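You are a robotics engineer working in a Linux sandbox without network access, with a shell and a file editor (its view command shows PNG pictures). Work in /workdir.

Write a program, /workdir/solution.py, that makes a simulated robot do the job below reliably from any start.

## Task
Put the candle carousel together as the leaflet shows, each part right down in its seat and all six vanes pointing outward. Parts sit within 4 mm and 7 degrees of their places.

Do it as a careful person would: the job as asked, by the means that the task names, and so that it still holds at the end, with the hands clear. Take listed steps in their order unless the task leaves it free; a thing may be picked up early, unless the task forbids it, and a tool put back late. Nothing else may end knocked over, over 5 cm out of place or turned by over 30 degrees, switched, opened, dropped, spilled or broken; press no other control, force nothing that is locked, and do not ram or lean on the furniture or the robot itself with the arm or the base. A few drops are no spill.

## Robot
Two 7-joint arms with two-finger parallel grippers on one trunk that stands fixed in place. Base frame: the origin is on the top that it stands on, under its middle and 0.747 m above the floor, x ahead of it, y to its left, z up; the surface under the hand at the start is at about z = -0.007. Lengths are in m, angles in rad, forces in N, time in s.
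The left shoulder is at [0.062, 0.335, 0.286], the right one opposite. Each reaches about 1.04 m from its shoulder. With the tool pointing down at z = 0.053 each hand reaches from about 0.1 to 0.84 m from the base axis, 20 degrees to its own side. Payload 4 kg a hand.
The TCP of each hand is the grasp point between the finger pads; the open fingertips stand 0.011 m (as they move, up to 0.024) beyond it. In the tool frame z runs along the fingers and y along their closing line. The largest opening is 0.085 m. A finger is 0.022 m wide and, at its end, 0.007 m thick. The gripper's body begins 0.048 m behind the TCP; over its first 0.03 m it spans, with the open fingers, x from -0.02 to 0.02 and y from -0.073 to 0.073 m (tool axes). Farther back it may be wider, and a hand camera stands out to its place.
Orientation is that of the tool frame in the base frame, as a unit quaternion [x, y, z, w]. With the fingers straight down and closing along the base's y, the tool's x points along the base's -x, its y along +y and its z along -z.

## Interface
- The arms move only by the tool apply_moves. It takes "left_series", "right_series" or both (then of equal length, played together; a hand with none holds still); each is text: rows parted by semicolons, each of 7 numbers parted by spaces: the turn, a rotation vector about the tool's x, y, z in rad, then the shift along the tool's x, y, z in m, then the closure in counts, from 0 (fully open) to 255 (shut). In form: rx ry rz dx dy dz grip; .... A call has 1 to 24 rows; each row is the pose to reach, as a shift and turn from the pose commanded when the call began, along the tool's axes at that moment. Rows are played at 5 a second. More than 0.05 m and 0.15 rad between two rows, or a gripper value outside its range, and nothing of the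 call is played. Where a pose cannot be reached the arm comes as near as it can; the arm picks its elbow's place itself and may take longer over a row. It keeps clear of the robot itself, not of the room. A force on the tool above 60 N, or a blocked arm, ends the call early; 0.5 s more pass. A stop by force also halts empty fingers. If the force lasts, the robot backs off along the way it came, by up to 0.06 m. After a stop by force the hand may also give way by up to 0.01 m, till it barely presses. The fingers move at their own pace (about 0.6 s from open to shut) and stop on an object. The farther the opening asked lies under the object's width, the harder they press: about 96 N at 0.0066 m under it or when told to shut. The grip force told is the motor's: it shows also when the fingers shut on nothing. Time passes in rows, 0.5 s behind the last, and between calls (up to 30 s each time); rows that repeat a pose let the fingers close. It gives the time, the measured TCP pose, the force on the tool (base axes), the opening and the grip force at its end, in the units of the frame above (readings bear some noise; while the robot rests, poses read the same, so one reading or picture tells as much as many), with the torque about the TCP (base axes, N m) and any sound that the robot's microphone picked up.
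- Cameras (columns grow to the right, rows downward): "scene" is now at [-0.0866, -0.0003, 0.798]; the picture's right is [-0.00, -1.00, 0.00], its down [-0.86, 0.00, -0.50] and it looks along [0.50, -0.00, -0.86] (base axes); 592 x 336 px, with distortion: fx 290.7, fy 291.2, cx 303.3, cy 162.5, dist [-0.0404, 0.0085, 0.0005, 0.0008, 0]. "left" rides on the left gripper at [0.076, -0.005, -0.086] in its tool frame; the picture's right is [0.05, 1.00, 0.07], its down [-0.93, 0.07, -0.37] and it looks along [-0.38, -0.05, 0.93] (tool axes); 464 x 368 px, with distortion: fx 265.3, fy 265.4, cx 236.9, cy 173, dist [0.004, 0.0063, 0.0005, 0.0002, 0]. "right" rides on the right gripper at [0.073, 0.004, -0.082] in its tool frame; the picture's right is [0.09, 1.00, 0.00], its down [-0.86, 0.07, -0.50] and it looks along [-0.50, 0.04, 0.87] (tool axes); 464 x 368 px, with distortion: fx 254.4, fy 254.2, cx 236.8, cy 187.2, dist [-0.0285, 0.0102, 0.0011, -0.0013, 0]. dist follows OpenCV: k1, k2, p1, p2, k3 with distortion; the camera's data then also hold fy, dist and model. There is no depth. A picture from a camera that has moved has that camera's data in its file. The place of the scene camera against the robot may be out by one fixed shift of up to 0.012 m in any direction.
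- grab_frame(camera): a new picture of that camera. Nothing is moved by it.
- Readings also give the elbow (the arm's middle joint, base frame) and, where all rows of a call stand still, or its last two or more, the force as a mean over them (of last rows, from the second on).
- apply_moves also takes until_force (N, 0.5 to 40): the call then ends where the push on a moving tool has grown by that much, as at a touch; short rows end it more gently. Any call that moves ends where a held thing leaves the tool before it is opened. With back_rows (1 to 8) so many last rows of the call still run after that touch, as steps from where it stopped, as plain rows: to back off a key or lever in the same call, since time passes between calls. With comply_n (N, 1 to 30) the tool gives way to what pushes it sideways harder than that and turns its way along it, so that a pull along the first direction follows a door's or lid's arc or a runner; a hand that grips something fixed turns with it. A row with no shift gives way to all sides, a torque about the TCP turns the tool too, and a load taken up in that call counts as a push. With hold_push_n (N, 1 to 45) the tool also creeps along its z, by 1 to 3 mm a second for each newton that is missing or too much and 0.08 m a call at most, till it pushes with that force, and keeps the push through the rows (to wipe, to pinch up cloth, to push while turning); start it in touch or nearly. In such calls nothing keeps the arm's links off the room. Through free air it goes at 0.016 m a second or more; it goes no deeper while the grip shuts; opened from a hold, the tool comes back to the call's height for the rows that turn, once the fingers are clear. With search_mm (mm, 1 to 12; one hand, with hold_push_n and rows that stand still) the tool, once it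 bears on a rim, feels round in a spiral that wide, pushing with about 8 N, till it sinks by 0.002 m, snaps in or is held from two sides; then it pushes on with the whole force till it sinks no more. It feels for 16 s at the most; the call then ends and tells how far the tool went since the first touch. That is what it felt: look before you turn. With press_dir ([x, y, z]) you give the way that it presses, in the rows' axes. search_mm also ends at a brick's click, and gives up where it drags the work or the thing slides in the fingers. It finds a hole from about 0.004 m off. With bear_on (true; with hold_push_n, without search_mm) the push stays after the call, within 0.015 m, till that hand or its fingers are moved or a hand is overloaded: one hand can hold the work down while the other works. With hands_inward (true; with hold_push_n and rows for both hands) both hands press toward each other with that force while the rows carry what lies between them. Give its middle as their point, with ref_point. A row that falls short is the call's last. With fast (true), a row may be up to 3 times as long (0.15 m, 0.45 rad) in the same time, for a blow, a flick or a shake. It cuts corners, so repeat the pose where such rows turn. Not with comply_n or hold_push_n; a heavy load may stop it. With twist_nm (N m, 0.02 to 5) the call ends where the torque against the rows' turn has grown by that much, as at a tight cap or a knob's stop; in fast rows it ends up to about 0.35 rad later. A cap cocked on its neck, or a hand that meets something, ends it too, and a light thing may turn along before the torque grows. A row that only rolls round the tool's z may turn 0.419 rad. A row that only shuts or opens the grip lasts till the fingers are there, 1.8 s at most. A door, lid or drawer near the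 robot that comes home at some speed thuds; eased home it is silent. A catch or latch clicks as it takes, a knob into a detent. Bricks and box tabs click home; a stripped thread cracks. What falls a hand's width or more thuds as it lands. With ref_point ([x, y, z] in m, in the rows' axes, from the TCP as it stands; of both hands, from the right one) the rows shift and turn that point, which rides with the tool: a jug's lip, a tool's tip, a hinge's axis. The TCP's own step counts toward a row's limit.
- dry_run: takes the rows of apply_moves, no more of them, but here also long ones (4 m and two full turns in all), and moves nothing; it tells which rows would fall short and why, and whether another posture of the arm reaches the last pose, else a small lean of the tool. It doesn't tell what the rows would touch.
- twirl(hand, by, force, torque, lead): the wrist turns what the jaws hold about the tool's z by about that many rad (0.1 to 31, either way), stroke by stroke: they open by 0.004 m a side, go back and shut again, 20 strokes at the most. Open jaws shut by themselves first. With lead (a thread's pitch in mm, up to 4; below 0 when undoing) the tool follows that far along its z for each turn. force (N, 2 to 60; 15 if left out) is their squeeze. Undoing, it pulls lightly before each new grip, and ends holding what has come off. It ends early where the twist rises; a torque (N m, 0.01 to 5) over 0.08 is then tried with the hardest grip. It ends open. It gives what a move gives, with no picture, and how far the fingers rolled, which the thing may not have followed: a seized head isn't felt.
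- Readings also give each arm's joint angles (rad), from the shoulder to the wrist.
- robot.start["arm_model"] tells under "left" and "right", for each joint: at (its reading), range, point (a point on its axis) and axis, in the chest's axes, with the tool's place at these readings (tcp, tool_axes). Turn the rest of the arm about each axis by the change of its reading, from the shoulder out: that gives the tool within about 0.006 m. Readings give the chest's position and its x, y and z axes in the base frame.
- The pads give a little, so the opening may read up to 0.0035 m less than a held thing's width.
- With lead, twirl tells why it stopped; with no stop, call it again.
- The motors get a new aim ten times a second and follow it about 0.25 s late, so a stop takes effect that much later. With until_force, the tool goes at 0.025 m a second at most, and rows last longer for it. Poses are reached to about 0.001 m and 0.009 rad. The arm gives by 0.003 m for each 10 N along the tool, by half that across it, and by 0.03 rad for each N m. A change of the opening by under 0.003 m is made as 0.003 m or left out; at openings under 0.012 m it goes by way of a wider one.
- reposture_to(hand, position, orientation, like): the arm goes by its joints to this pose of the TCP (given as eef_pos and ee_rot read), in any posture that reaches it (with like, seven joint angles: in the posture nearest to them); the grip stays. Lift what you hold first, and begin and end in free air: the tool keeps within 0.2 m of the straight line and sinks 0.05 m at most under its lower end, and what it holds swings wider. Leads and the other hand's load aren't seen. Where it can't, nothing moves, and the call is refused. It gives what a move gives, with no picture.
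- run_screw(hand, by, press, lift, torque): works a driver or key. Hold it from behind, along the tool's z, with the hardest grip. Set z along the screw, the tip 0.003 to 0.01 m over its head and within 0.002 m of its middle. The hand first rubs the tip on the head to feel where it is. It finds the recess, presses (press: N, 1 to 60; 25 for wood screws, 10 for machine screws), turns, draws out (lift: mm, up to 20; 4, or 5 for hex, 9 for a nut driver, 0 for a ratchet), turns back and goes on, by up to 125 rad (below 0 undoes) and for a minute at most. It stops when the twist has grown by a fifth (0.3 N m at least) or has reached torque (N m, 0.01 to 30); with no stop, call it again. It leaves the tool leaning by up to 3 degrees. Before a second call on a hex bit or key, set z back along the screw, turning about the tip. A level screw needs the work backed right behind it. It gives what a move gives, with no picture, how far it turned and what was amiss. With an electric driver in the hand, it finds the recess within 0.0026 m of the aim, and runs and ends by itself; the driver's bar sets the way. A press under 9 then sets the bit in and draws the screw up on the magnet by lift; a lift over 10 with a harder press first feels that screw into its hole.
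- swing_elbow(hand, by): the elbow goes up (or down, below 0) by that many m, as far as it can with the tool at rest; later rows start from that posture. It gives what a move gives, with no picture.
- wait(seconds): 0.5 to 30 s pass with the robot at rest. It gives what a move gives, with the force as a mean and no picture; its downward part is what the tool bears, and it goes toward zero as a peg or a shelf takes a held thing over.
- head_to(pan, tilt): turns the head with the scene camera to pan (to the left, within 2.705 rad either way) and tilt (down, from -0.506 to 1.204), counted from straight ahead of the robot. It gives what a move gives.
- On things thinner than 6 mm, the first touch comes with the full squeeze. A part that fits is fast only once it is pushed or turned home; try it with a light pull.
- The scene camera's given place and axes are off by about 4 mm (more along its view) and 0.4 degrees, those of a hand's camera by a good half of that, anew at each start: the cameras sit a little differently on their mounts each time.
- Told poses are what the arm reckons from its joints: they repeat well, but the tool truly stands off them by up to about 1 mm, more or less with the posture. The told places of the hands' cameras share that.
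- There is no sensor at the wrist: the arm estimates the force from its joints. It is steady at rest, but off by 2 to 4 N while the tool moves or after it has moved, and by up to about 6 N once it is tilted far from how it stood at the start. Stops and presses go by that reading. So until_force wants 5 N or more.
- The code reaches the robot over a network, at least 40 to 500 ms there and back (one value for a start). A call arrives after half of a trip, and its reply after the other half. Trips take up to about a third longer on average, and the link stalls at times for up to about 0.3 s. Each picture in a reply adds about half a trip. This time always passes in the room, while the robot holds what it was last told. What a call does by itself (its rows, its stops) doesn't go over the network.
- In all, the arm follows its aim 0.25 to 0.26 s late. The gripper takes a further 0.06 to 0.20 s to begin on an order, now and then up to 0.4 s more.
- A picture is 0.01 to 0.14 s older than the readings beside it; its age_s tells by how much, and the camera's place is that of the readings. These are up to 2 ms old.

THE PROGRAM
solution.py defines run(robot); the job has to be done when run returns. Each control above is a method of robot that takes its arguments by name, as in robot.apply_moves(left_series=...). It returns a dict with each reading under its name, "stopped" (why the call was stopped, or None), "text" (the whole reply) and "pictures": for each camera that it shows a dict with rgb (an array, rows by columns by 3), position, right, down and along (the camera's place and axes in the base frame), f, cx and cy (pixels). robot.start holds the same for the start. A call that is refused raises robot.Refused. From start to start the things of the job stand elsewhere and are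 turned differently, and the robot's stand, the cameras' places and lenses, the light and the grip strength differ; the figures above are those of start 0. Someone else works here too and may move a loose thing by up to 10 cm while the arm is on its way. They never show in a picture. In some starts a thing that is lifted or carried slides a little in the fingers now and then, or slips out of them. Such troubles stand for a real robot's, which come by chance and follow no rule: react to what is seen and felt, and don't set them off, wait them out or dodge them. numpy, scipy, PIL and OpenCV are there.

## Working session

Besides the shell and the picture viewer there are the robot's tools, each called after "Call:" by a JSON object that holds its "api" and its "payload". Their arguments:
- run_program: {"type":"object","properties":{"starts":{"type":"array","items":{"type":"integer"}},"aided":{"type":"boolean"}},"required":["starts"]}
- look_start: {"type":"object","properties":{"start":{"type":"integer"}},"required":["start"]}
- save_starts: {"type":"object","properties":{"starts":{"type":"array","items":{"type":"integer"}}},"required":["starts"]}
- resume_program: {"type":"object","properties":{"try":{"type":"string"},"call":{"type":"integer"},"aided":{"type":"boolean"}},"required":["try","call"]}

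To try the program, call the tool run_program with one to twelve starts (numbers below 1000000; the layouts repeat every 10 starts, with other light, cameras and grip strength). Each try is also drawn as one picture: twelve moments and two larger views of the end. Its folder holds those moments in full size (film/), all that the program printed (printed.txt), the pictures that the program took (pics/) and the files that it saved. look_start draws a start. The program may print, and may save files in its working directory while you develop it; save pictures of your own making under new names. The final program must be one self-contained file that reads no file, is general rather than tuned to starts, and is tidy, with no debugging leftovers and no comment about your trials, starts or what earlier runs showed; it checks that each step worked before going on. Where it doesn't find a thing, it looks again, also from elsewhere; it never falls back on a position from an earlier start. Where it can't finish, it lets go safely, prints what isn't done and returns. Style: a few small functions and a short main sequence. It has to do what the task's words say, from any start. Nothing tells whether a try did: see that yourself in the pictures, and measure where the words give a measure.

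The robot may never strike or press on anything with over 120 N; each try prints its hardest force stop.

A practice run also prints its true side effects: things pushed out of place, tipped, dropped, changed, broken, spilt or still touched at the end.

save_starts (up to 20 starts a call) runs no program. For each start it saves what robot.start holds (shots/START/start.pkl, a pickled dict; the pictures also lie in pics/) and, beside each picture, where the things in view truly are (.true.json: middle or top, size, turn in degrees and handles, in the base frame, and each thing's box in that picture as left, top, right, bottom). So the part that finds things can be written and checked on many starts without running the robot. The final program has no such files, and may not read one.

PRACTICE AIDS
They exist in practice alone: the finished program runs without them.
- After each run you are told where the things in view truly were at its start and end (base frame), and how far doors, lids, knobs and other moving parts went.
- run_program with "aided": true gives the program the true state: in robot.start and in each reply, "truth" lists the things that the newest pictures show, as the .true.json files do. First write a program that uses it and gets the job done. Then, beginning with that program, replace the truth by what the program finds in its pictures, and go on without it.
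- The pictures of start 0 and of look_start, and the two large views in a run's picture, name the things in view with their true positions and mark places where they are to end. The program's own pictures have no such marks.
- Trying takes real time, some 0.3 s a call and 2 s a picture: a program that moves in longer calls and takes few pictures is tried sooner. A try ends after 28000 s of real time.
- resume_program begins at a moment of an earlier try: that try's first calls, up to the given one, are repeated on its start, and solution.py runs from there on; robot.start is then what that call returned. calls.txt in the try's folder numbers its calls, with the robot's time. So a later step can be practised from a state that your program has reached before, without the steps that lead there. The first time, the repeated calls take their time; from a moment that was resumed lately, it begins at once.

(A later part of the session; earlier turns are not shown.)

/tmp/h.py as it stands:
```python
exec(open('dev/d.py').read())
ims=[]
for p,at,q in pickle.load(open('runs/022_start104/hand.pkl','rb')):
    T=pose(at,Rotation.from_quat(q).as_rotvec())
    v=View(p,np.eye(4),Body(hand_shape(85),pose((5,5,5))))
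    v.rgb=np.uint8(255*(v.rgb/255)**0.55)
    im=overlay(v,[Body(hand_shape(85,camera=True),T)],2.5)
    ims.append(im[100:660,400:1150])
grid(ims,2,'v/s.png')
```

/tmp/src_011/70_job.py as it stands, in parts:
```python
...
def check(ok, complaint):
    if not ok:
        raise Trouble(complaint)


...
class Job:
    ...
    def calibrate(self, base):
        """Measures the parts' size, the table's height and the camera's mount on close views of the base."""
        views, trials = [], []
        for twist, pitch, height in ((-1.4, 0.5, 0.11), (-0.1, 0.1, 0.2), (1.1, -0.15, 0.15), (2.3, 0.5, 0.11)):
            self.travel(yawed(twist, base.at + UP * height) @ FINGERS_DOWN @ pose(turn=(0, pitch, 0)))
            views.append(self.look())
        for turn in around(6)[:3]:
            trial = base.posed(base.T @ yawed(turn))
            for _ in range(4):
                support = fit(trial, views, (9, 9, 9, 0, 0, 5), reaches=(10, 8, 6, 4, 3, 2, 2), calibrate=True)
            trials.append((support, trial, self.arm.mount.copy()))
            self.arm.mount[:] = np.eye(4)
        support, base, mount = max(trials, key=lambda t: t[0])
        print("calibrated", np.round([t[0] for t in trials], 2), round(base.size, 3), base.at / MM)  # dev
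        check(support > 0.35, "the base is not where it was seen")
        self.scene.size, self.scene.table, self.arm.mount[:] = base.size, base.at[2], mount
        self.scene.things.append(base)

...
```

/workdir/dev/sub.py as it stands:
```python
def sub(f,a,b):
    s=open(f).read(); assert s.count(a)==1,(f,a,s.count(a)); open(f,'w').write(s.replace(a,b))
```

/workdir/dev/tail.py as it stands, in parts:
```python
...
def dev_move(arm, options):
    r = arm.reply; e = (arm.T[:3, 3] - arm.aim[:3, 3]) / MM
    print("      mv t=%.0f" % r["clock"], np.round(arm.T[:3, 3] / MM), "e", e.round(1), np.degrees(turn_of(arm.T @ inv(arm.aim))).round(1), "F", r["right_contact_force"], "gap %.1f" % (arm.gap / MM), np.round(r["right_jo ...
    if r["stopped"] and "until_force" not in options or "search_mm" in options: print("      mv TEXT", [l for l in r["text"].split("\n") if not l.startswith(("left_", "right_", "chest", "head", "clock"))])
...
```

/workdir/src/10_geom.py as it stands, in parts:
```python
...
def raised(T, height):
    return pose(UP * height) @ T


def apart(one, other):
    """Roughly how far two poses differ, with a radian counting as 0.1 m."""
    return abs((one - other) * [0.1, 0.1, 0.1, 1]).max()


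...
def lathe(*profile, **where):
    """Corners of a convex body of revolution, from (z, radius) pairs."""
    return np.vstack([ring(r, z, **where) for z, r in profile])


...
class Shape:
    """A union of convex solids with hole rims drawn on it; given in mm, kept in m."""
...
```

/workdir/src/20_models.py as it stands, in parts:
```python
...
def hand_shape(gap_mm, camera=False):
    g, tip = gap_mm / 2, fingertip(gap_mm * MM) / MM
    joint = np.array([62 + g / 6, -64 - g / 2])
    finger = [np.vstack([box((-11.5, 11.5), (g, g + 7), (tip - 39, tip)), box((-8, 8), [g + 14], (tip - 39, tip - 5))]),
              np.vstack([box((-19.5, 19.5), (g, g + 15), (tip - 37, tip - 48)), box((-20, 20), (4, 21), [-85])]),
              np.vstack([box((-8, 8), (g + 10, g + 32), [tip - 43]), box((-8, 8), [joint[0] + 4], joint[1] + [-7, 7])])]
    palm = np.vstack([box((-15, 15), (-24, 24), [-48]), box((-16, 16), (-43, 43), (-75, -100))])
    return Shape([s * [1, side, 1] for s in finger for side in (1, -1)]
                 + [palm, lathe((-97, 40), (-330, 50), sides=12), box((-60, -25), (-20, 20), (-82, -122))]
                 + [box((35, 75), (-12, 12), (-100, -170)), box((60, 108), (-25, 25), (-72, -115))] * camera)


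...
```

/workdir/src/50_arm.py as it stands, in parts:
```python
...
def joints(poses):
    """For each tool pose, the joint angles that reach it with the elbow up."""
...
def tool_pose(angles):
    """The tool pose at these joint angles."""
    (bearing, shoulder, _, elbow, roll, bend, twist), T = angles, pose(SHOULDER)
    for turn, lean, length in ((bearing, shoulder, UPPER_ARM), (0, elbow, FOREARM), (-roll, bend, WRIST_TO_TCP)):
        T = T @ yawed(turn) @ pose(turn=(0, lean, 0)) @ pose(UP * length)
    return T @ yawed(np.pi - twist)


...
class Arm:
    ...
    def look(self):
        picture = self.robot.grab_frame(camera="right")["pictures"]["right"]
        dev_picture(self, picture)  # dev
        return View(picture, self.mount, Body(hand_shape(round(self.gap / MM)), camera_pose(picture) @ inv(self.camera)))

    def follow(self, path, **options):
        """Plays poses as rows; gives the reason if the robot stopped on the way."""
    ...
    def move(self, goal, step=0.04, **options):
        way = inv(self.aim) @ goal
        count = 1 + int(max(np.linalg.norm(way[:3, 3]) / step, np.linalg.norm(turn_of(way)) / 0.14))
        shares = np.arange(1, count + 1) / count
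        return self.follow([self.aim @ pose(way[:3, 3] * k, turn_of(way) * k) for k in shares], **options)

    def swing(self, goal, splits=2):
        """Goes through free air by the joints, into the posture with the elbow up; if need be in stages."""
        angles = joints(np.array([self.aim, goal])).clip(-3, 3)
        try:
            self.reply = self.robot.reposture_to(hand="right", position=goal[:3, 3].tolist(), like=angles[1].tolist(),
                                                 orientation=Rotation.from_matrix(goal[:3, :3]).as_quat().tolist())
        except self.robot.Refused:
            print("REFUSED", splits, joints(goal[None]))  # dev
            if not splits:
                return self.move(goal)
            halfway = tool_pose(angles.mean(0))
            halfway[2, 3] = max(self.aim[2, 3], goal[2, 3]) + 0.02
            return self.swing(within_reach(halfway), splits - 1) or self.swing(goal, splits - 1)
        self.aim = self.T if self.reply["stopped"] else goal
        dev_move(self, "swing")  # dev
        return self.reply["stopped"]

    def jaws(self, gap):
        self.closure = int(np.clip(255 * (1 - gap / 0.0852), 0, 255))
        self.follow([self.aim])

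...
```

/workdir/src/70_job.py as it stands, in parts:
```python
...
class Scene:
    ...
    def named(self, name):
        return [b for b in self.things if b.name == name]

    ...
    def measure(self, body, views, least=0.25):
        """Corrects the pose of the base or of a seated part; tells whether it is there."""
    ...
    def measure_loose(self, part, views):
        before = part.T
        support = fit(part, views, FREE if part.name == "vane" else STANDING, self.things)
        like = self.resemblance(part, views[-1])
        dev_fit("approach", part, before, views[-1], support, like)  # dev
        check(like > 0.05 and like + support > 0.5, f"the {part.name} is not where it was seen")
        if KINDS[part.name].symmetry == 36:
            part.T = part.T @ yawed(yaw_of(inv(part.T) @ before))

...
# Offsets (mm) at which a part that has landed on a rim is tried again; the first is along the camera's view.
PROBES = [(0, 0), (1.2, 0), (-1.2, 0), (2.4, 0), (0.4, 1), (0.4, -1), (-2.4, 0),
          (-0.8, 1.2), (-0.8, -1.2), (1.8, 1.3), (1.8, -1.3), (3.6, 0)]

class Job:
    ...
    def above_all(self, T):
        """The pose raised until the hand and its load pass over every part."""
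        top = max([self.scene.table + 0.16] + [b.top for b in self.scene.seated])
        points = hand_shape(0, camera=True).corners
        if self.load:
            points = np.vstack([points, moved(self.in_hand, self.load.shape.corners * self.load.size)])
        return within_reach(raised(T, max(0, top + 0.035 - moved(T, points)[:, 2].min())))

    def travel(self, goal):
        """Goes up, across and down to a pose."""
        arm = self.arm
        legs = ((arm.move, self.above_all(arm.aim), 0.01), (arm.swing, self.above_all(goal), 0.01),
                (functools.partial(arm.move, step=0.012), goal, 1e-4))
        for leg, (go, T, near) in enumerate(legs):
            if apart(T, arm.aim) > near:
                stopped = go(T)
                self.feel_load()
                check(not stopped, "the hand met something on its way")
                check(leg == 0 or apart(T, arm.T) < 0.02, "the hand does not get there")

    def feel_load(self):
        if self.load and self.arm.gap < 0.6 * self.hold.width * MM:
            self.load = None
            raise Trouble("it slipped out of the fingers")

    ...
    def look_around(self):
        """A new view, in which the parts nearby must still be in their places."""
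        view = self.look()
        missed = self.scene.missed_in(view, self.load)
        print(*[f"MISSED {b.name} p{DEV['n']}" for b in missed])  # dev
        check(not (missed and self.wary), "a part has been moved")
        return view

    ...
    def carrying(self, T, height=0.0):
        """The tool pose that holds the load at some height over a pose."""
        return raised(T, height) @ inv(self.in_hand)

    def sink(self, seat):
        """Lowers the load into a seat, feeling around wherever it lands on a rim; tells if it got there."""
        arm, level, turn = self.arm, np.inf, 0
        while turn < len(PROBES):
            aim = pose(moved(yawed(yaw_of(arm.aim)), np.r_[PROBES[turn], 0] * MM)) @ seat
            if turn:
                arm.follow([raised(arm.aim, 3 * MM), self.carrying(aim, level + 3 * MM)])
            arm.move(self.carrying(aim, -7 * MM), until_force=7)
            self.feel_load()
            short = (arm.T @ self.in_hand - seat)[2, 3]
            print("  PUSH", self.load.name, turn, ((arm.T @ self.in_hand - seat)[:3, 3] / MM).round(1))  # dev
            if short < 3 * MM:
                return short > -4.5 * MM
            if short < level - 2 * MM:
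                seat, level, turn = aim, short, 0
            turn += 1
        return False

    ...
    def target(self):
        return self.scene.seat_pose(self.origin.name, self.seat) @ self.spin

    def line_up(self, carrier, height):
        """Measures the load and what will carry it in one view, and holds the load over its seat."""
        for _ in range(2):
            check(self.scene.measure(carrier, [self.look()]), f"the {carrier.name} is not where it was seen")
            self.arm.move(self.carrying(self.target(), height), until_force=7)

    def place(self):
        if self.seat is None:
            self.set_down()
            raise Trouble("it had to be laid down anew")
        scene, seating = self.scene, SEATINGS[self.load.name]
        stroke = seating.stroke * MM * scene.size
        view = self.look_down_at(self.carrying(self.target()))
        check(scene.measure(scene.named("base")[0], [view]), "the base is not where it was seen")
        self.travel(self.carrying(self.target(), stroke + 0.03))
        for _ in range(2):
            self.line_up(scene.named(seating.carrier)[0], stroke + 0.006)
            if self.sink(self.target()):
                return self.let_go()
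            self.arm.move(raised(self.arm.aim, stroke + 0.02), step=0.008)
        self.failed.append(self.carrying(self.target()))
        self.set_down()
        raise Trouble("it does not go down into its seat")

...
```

View /workdir/v/s.png

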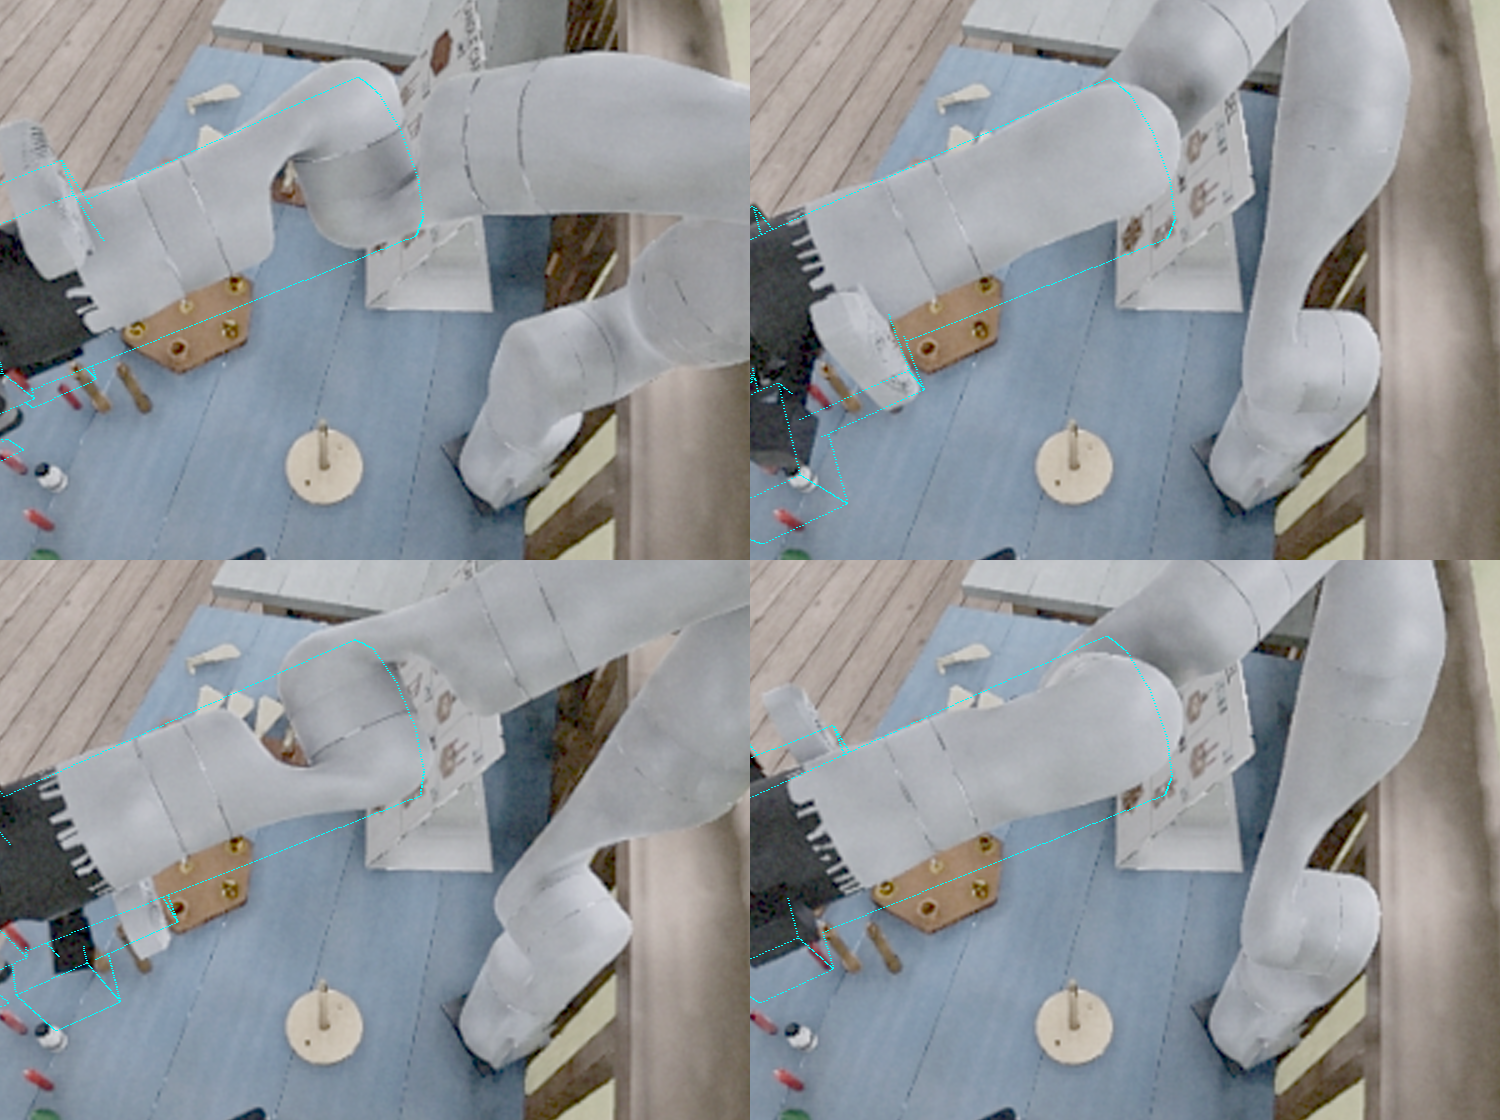

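```bash
cd /workdir && export OMP_NUM_THREADS=1 OPENBLAS_NUM_THREADS=1; python - <<'E'
exec(open('dev/sub.py').read())
sub('src/20_models.py','''    return Shape([s * [1, side, 1] for s in finger for side in (1, -1)]
                 + [palm, lathe((-97, 40), (-330, 50), sides=12), box((-60, -25), (-20, 20), (-82, -122))]
                 + [box((35, 75), (-12, 12), (-100, -170)), box((60, 108), (-25, 25), (-72, -115))] * camera)''','''    cameras = [box((60, 108), (-25, 25), (-72, -115)), box((35, 75), (-12, 12), (-100, -140)),
               box((35, 72), (-47, 47), (-138, -168))]
    return Shape([s * [1, side, 1] for s in finger for side in (1, -1)] + cameras * camera
                 + [palm, lathe((-97, 40), (-330, 54), sides=12), box((-60, -25), (-20, 20), (-82, -122))])''')
E
sed -i 's/im\[100:660,400:1150\]/im[220:780,0:750]/' /tmp/h.py; python /tmp/h.py
```

```text
(no output)
```

View /workdir/v/s.png

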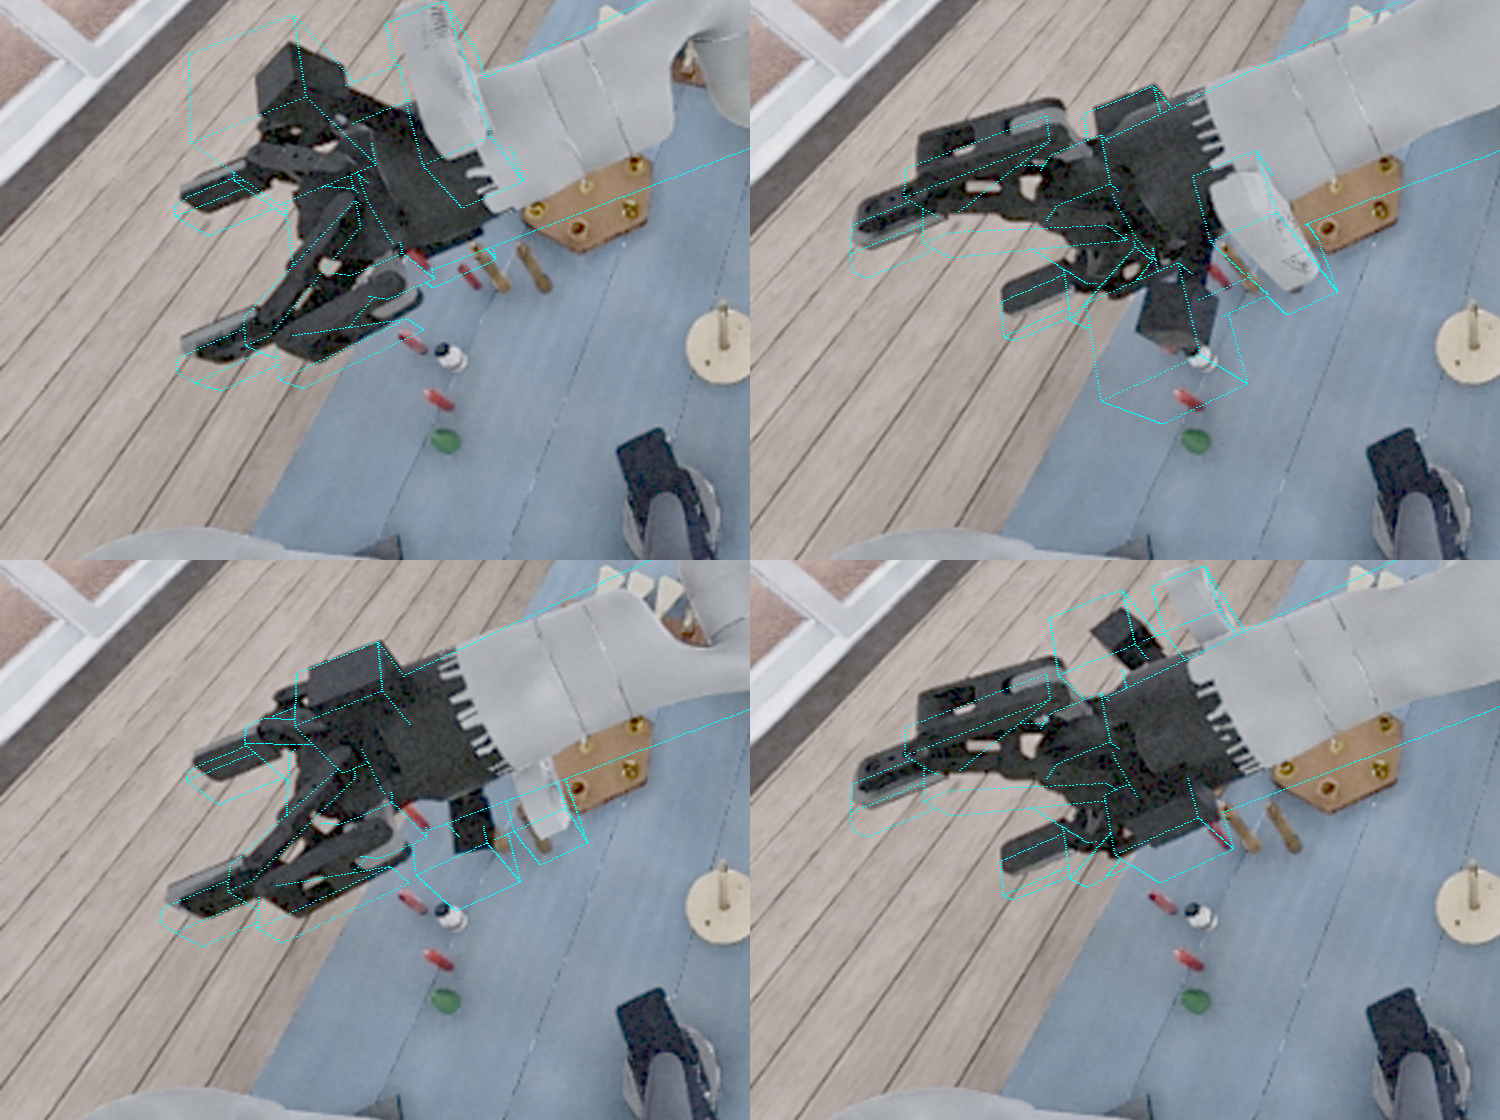

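```bash
cd /workdir && export OMP_NUM_THREADS=1 OPENBLAS_NUM_THREADS=1; cp -r src /tmp/src_017; python - <<'E'
exec(open('dev/sub.py').read())
f='src/50_arm.py'
s=open(f).read()
a=s.index('    def swing(self'); b=s.index('    def jaws(')
s=s[:a]+'''    def swing(self, goal, lifted, splits=3):
        """Goes by the joints into the posture with the elbow up, in stages if it would dip or is refused.

        `lifted` raises a pose to a safe height.
        """
        angles = np.linspace(*joints(np.array([self.aim, goal])).clip(-3, 3), 5)
        way = [tool_pose(a) for a in angles[1:-1]]
        if all((lifted(T) - T)[2, 3] < 0.012 for T in way):
            with contextlib.suppress(self.robot.Refused):
                self.reply = self.robot.reposture_to(hand="right", position=goal[:3, 3].tolist(), like=angles[-1].tolist(),
                                                     orientation=Rotation.from_matrix(goal[:3, :3]).as_quat().tolist())
                self.aim = self.T if self.reply["stopped"] else goal
                dev_move(self, "swing")  # dev
                return self.reply["stopped"]
            print("REFUSED", splits, joints(goal[None]))  # dev
        if not splits:
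            return self.move(goal)
        halfway = lifted(raised(way[1], max(self.aim[2, 3], goal[2, 3]) + 0.02 - way[1][2, 3]))
        return self.swing(halfway, lifted, splits - 1) or self.swing(goal, lifted, splits - 1)

'''+s[b:]
open(f,'w').write(s)
f='src/70_job.py'
sub(f,'''        legs = ((arm.move, self.above_all(arm.aim), 0.01), (arm.swing, self.above_all(goal), 0.01),
                (functools.partial(arm.move, step=0.012), goal, 1e-4))''','''        legs = ((arm.move, self.above_all(arm.aim), 0.01),
                (functools.partial(arm.swing, lifted=self.above_all), self.above_all(goal), 0.01),
                (functools.partial(arm.move, step=0.012), goal, 1e-4))''')
sub(f,'''PROBES = [(0, 0), (1.2, 0), (-1.2, 0), (2.4, 0), (0.4, 1), (0.4, -1), (-2.4, 0),
          (-0.8, 1.2), (-0.8, -1.2), (1.8, 1.3), (1.8, -1.3), (3.6, 0)]''','''PROBES = [(0, 0), (1.2, 0), (-1.2, 0), (2.4, 0), (-2.4, 0), (0, 1.2), (0, -1.2)]''')
sub(f,'''            arm.move(self.carrying(aim, -7 * MM), until_force=7)
            self.feel_load()
            short = (arm.T @ self.in_hand - seat)[2, 3]
''','''            short = self.push(aim)
''')
sub(f,'''    def sink(self, seat):''','''    def push(self, seat):
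        """Lowers the load gently, and firmly on the last bit; tells how far above the seat it stops."""
        heights = np.arange((self.arm.aim @ self.in_hand - seat)[2, 3], 3 * MM, -MM)
        self.arm.follow([self.carrying(seat, height) for height in (*heights, -7 * MM)], until_force=7)
        self.feel_load()
        return (self.arm.T @ self.in_hand - seat)[2, 3]

    def sink(self, seat):''')
sub(f,'''        for _ in range(2):
            check(self.scene.measure(carrier, [self.look()]), f"the {carrier.name} is not where it was seen")
            self.arm.move(self.carrying(self.target(), height), until_force=7)
''','''        for _ in range(4):
            self.scene.measure(carrier, [self.look()])
            before = self.arm.aim
            self.arm.move(self.carrying(self.target(), height), until_force=7)
            if apart(before, self.arm.aim) < 1.5 * MM:
                return
''')
sub(f,'''        check(scene.measure(scene.named("base")[0], [view]), "the base is not where it was seen")
        self.travel(self.carrying(self.target(), stroke + 0.03))
        for _ in range(2):
''','''        for name in dict.fromkeys(["base", seating.carrier]):
            check(scene.measure(scene.named(name)[0], [view]), f"the {name} is not where it was seen")
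        self.travel(self.carrying(self.target(), stroke + 0.03))
        for _ in range(3):
''')
sub(f,'''        check(not (missed and self.wary), "a part has been moved")''','''        check(not (missed and self.wary), "a part has been moved")''')
sub(f,'''        check(like > 0.05 and like + support > 0.5, f"the {part.name} is not where it was seen")''','''        least = max(0.5 - like, 0.35 * (part.name == "vane"))
        check(like > 0.05 and support > least, f"the {part.name} is not where it was seen")''')
E
cat dev/refus.py | head -40; grep -A3 -B3 "REFUSED" runs/017_start104/printed.txt | sed -E 's/ +/ /g; s/ e \[.*gap/ gap/' | cut -c1-150 | head -70
```

```text
import glob,re,sys
sys.path.insert(0,'.')
import numpy as np, solution as S
from scipy.spatial.transform import Rotation as R
def fk(q):
    r1=R.from_euler('ZY',q[:2]); e=S.SHOULDER+r1.apply([0,0,S.UPPER_ARM])
    r2=r1*R.from_euler('ZY',[-q[2],q[3]]); w=e+r2.apply([0,0,S.FOREARM])
    r3=r2*R.from_euler('ZY',[-q[4],q[5]]); return w+r3.apply([0,0,S.WRIST_TO_TCP])
def stats(a,b):
    P=np.array([fk(a+(b-a)*k) for k in np.linspace(0,1,21)])
    d=S.unit(P[-1]-P[0]); off=np.linalg.norm(np.cross(P-P[0],d),axis=1).max()
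    return np.linalg.norm(P[-1]-P[0]),off,min(P[0,2],P[-1,2])-P[:,2].min(),abs(b-a).max(),P[0],P[-1]
acc=[]
for f in sorted(glob.glob('runs/*/printed.txt')):
    q=None
    for l in open(f):
        if l.startswith('REFUSED') and q is not None and '[[' in l:
            g=np.array(l.split('[[')[1].split(']]')[0].split(),float)
            s=stats(q,g); print(f[5:18],q,g,np.round(s[:4],2),s[4],s[5])
        m=re.search(r'gap [\d.]+ \[([-\d. ]+)\]',l)
        if m and ' mv ' in l:
            n=np.array(m.group(1).split(),float)
            if 'swing' in l and q is not None and len(n)==7: acc.append(stats(q,n)[:4])
            q=n
acc=np.array(acc); print(len(acc)); print(np.percentile(acc,[50,90,99,99.9,100],axis=0))
 p143 gripped vane q 0.00 0.00 [-0.3 -0.3 -0.1] [ 0. -0.1 -0.8]
 mv t=842 [ 860. -210. 51.] gap 11.5 [ 0.1 1.1 -0. 1.2 0. 0.1 1.5] 
 mv t=844 [ 860. -210. 254.] gap 11.5 [ 0.1 0.8 -0. 1.1 -0. 0.5 1.5] 
REFUSED 2 [[ 0.85 0.18 -0. 2.23 1.56 -0.4 0.43]]
 mv t=847 [695. -3. 274.] gap 11.5 [ 0.5 0.5 0. 1.7 -0.6 -0. 2.3] swing 
REFUSED 1 [[ 0.85 0.18 -0. 2.23 1.56 -0.4 0.43]]
 mv t=851 [547. 90. 294.] gap 11.5 [ 0.6 0.4 -0. 2. 0.3 -0.3 1.6] swing 
 mv t=855 [285. 106. 254.] gap 11.5 [ 0.8 0.2 -0. 2.2 1.6 -0.4 0.4] swing 
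 mv t=860 [284. 106. 64.] gap 11.5 [ 1. 0.8 0.2 2.4 0.6 -0.9 1.5] 
--
 p153 gripped vane q 0.00 0.00 [-0.4 0.1 -0.1] [-0.2 -0.1 0.6]
 mv t=925 [289. 128. 52.] gap 9.5 [-1.9 -1.1 -2.6 1. -0.4 1.6 2.3] 
 mv t=926 [289. 126. 254.] gap 9.5 [-1.9 -1. -2.6 0.7 -0.3 2. 2.2] 
REFUSED 2 [[ 0.59 0.51 0. 1.34 -0. 1.3 2.59]]
REFUSED 1 [[ 0.85 0.72 0. 0.93 -0. 1.73 2.29]]
REFUSED 0 [[ 0.98 0.83 0. 0.68 -0. 1.99 2.14]]
 mv t=928 [348. 97. 297.] gap 9.5 [-2. -0.8 -2.6 0.7 -0.3 2. 2.4] 
REFUSED 0 [[ 0.85 0.72 0. 0.93 -0. 1.73 2.29]]
 mv t=929 [401. 56. 277.] gap 9.5 [-2.1 -0.7 -2.6 0.9 -0.3 1.8 2.6] 
REFUSED 1 [[ 0.59 0.51 0. 1.34 -0. 1.3 2.59]]
REFUSED 0 [[ 0.72 0.6 0. 1.05 -0. 1.6 2.44]]
 mv t=931 [447. 7. 297.] gap 9.5 [-2.2 -0.6 -2.5 1.1 -0.3 1.6 2.7] 
REFUSED 0 [[ 0.59 0.51 0. 1.34 -0. 1.3 2.59]]
 mv t=932 [480. -50. 257.] gap 9.5 [-2.3 -0.6 -2.5 1.3 -0.3 1.3 2.9] 
 p154 in hand vane q 0.73 0.78 SLIDE [0.2 0.2 0.8]
```

```bash
cd /workdir && awk '/^== /{t=$3+0; on=(t>=798)} on' runs/017_start104/printed.txt | grep " mv \|REFU" | sed -E 's/ +/ /g; s/ e \[.*gap/ gap/' | cut -c1-120 | sed -n '14,48p'; for f in runs/01[3-7]*/printed.txt; do n=$(grep " mv " $f | sed -E 's/.*gap [0-9.]+ \[ *//; s/\].*//' | awk '{if ($3>1||$3<-1) c++} END{print c+0}'); echo -n "${f:5:13}:$n "; done
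```

```text
 mv t=840 [ 861. -210. 28.] gap 12.0 [ 0.1 1.1 -0. 1.2 0. 0.1 1.5] 
 mv t=842 [ 860. -210. 51.] gap 11.5 [ 0.1 1.1 -0. 1.2 0. 0.1 1.5] 
 mv t=844 [ 860. -210. 254.] gap 11.5 [ 0.1 0.8 -0. 1.1 -0. 0.5 1.5] 
REFUSED 2 [[ 0.85 0.18 -0. 2.23 1.56 -0.4 0.43]]
 mv t=847 [695. -3. 274.] gap 11.5 [ 0.5 0.5 0. 1.7 -0.6 -0. 2.3] swing 
REFUSED 1 [[ 0.85 0.18 -0. 2.23 1.56 -0.4 0.43]]
 mv t=851 [547. 90. 294.] gap 11.5 [ 0.6 0.4 -0. 2. 0.3 -0.3 1.6] swing 
 mv t=855 [285. 106. 254.] gap 11.5 [ 0.8 0.2 -0. 2.2 1.6 -0.4 0.4] swing 
 mv t=860 [284. 106. 64.] gap 11.5 [ 1. 0.8 0.2 2.4 0.6 -0.9 1.5] 
 mv t=862 [285. 106. 29.] gap 11.5 [ 1. 0.9 0.2 2.4 0.6 -1. 1.5] {'until_force': 7} 
 mv t=863 [284. 106. 29.] gap 20.4 [ 1. 0.9 0.2 2.4 0.6 -1. 1.5] 
 mv t=864 [280. 84. 50.] gap 20.4 [ 0.9 0.8 0.2 2.5 0.6 -1. 1.5] 
 mv t=866 [281. 84. 245.] gap 20.4 [ 0.7 0.2 -0.1 2.3 1.5 -0.4 0.6] 
 mv t=868 [281. 84. 244.] gap 84.8 [ 0.7 0.2 -0.1 2.3 1.5 -0.4 0.6] 
 mv t=869 [280. 85. 304.] gap 84.8 [ 0.8 0. -0.1 2.2 2. -0.5 0. ] 
 mv t=870 [280. 85. 304.] gap 84.8 [ 0.8 0. -0.1 2.2 2. -0.5 0. ] 
 mv t=877 [ 421. -412. 367.] gap 84.8 [-0.2 -0.2 0. 2. 0. 0.9 -0. ] swing 
 mv t=879 [ 650. -394. 367.] gap 84.8 [-0.1 0.3 0. 1.4 -0. 0.9 0. ] swing 
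 mv t=881 [ 650. -176. 367.] gap 84.8 [ 0.2 0.4 -0. 1.3 0. 1. 0. ] swing 
 mv t=883 [ 451. -189. 367.] gap 84.8 [ 0.3 -0.1 -0.1 1.9 -0. 0.9 0. ] swing 
 mv t=886 [399. 40. 367.] gap 84.8 [ 0.8 0.1 -0.1 1.7 0. 0.9 0. ] swing 
 mv t=888 [227. 112. 368.] gap 84.8 [ 1.1 0.1 -0.1 1.7 0. 0.9 0. ] swing 
 mv t=890 [ 201. -124. 366.] gap 84.8 [ 1. -0.5 0. 2.1 0. 1.1 0. ] swing 
 mv t=904 [289. 129. 243.] gap 84.8 [ 1.1 0.5 -0. 1.3 0. 1.3 2. ] swing 
 mv t=916 [290. 142. 246.] gap 84.8 [-2. -1. -3. 0.6 -0. 2. 2. ] swing 
 mv t=920 [290. 144. 61.] gap 25.5 [-1.9 -1.2 -2.6 0.9 -0.4 1.7 2.2] 
 mv t=922 [289. 129. 26.] gap 25.5 [-1.9 -1.2 -2.6 1. -0.4 1.6 2.3] {'until_force': 6} 
 mv t=923 [289. 129. 26.] gap 10.1 [-1.9 -1.2 -2.6 1. -0.4 1.6 2.3] 
 mv t=925 [289. 128. 52.] gap 9.5 [-1.9 -1.1 -2.6 1. -0.4 1.6 2.3] 
 mv t=926 [289. 126. 254.] gap 9.5 [-1.9 -1. -2.6 0.7 -0.3 2. 2.2] 
REFUSED 2 [[ 0.59 0.51 0. 1.34 -0. 1.3 2.59]]
REFUSED 1 [[ 0.85 0.72 0. 0.93 -0. 1.73 2.29]]
REFUSED 0 [[ 0.98 0.83 0. 0.68 -0. 1.99 2.14]]
 mv t=928 [348. 97. 297.] gap 9.5 [-2. -0.8 -2.6 0.7 -0.3 2. 2.4] 
REFUSED 0 [[ 0.85 0.72 0. 0.93 -0. 1.73 2.29]]
013_start1005:0 013_start1025:0 013_start54/p:2 013_start55/p:2 013_start56/p:2 013_start58/p:2 014_start55/p:0 015_start55/p:0 016_start54/p:12 016_start55/p:2 016_start64/p:5 016_start74/p:4 017_start100/:2 017_start101/:0 017_start102/:2 017_start103/:2 017_start104/:22 017_start105/:2 017_start106/:2 017_start107/:0 017_start108/:2 017_start109/:2 017_start114/:6 017_start115/:2 
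```

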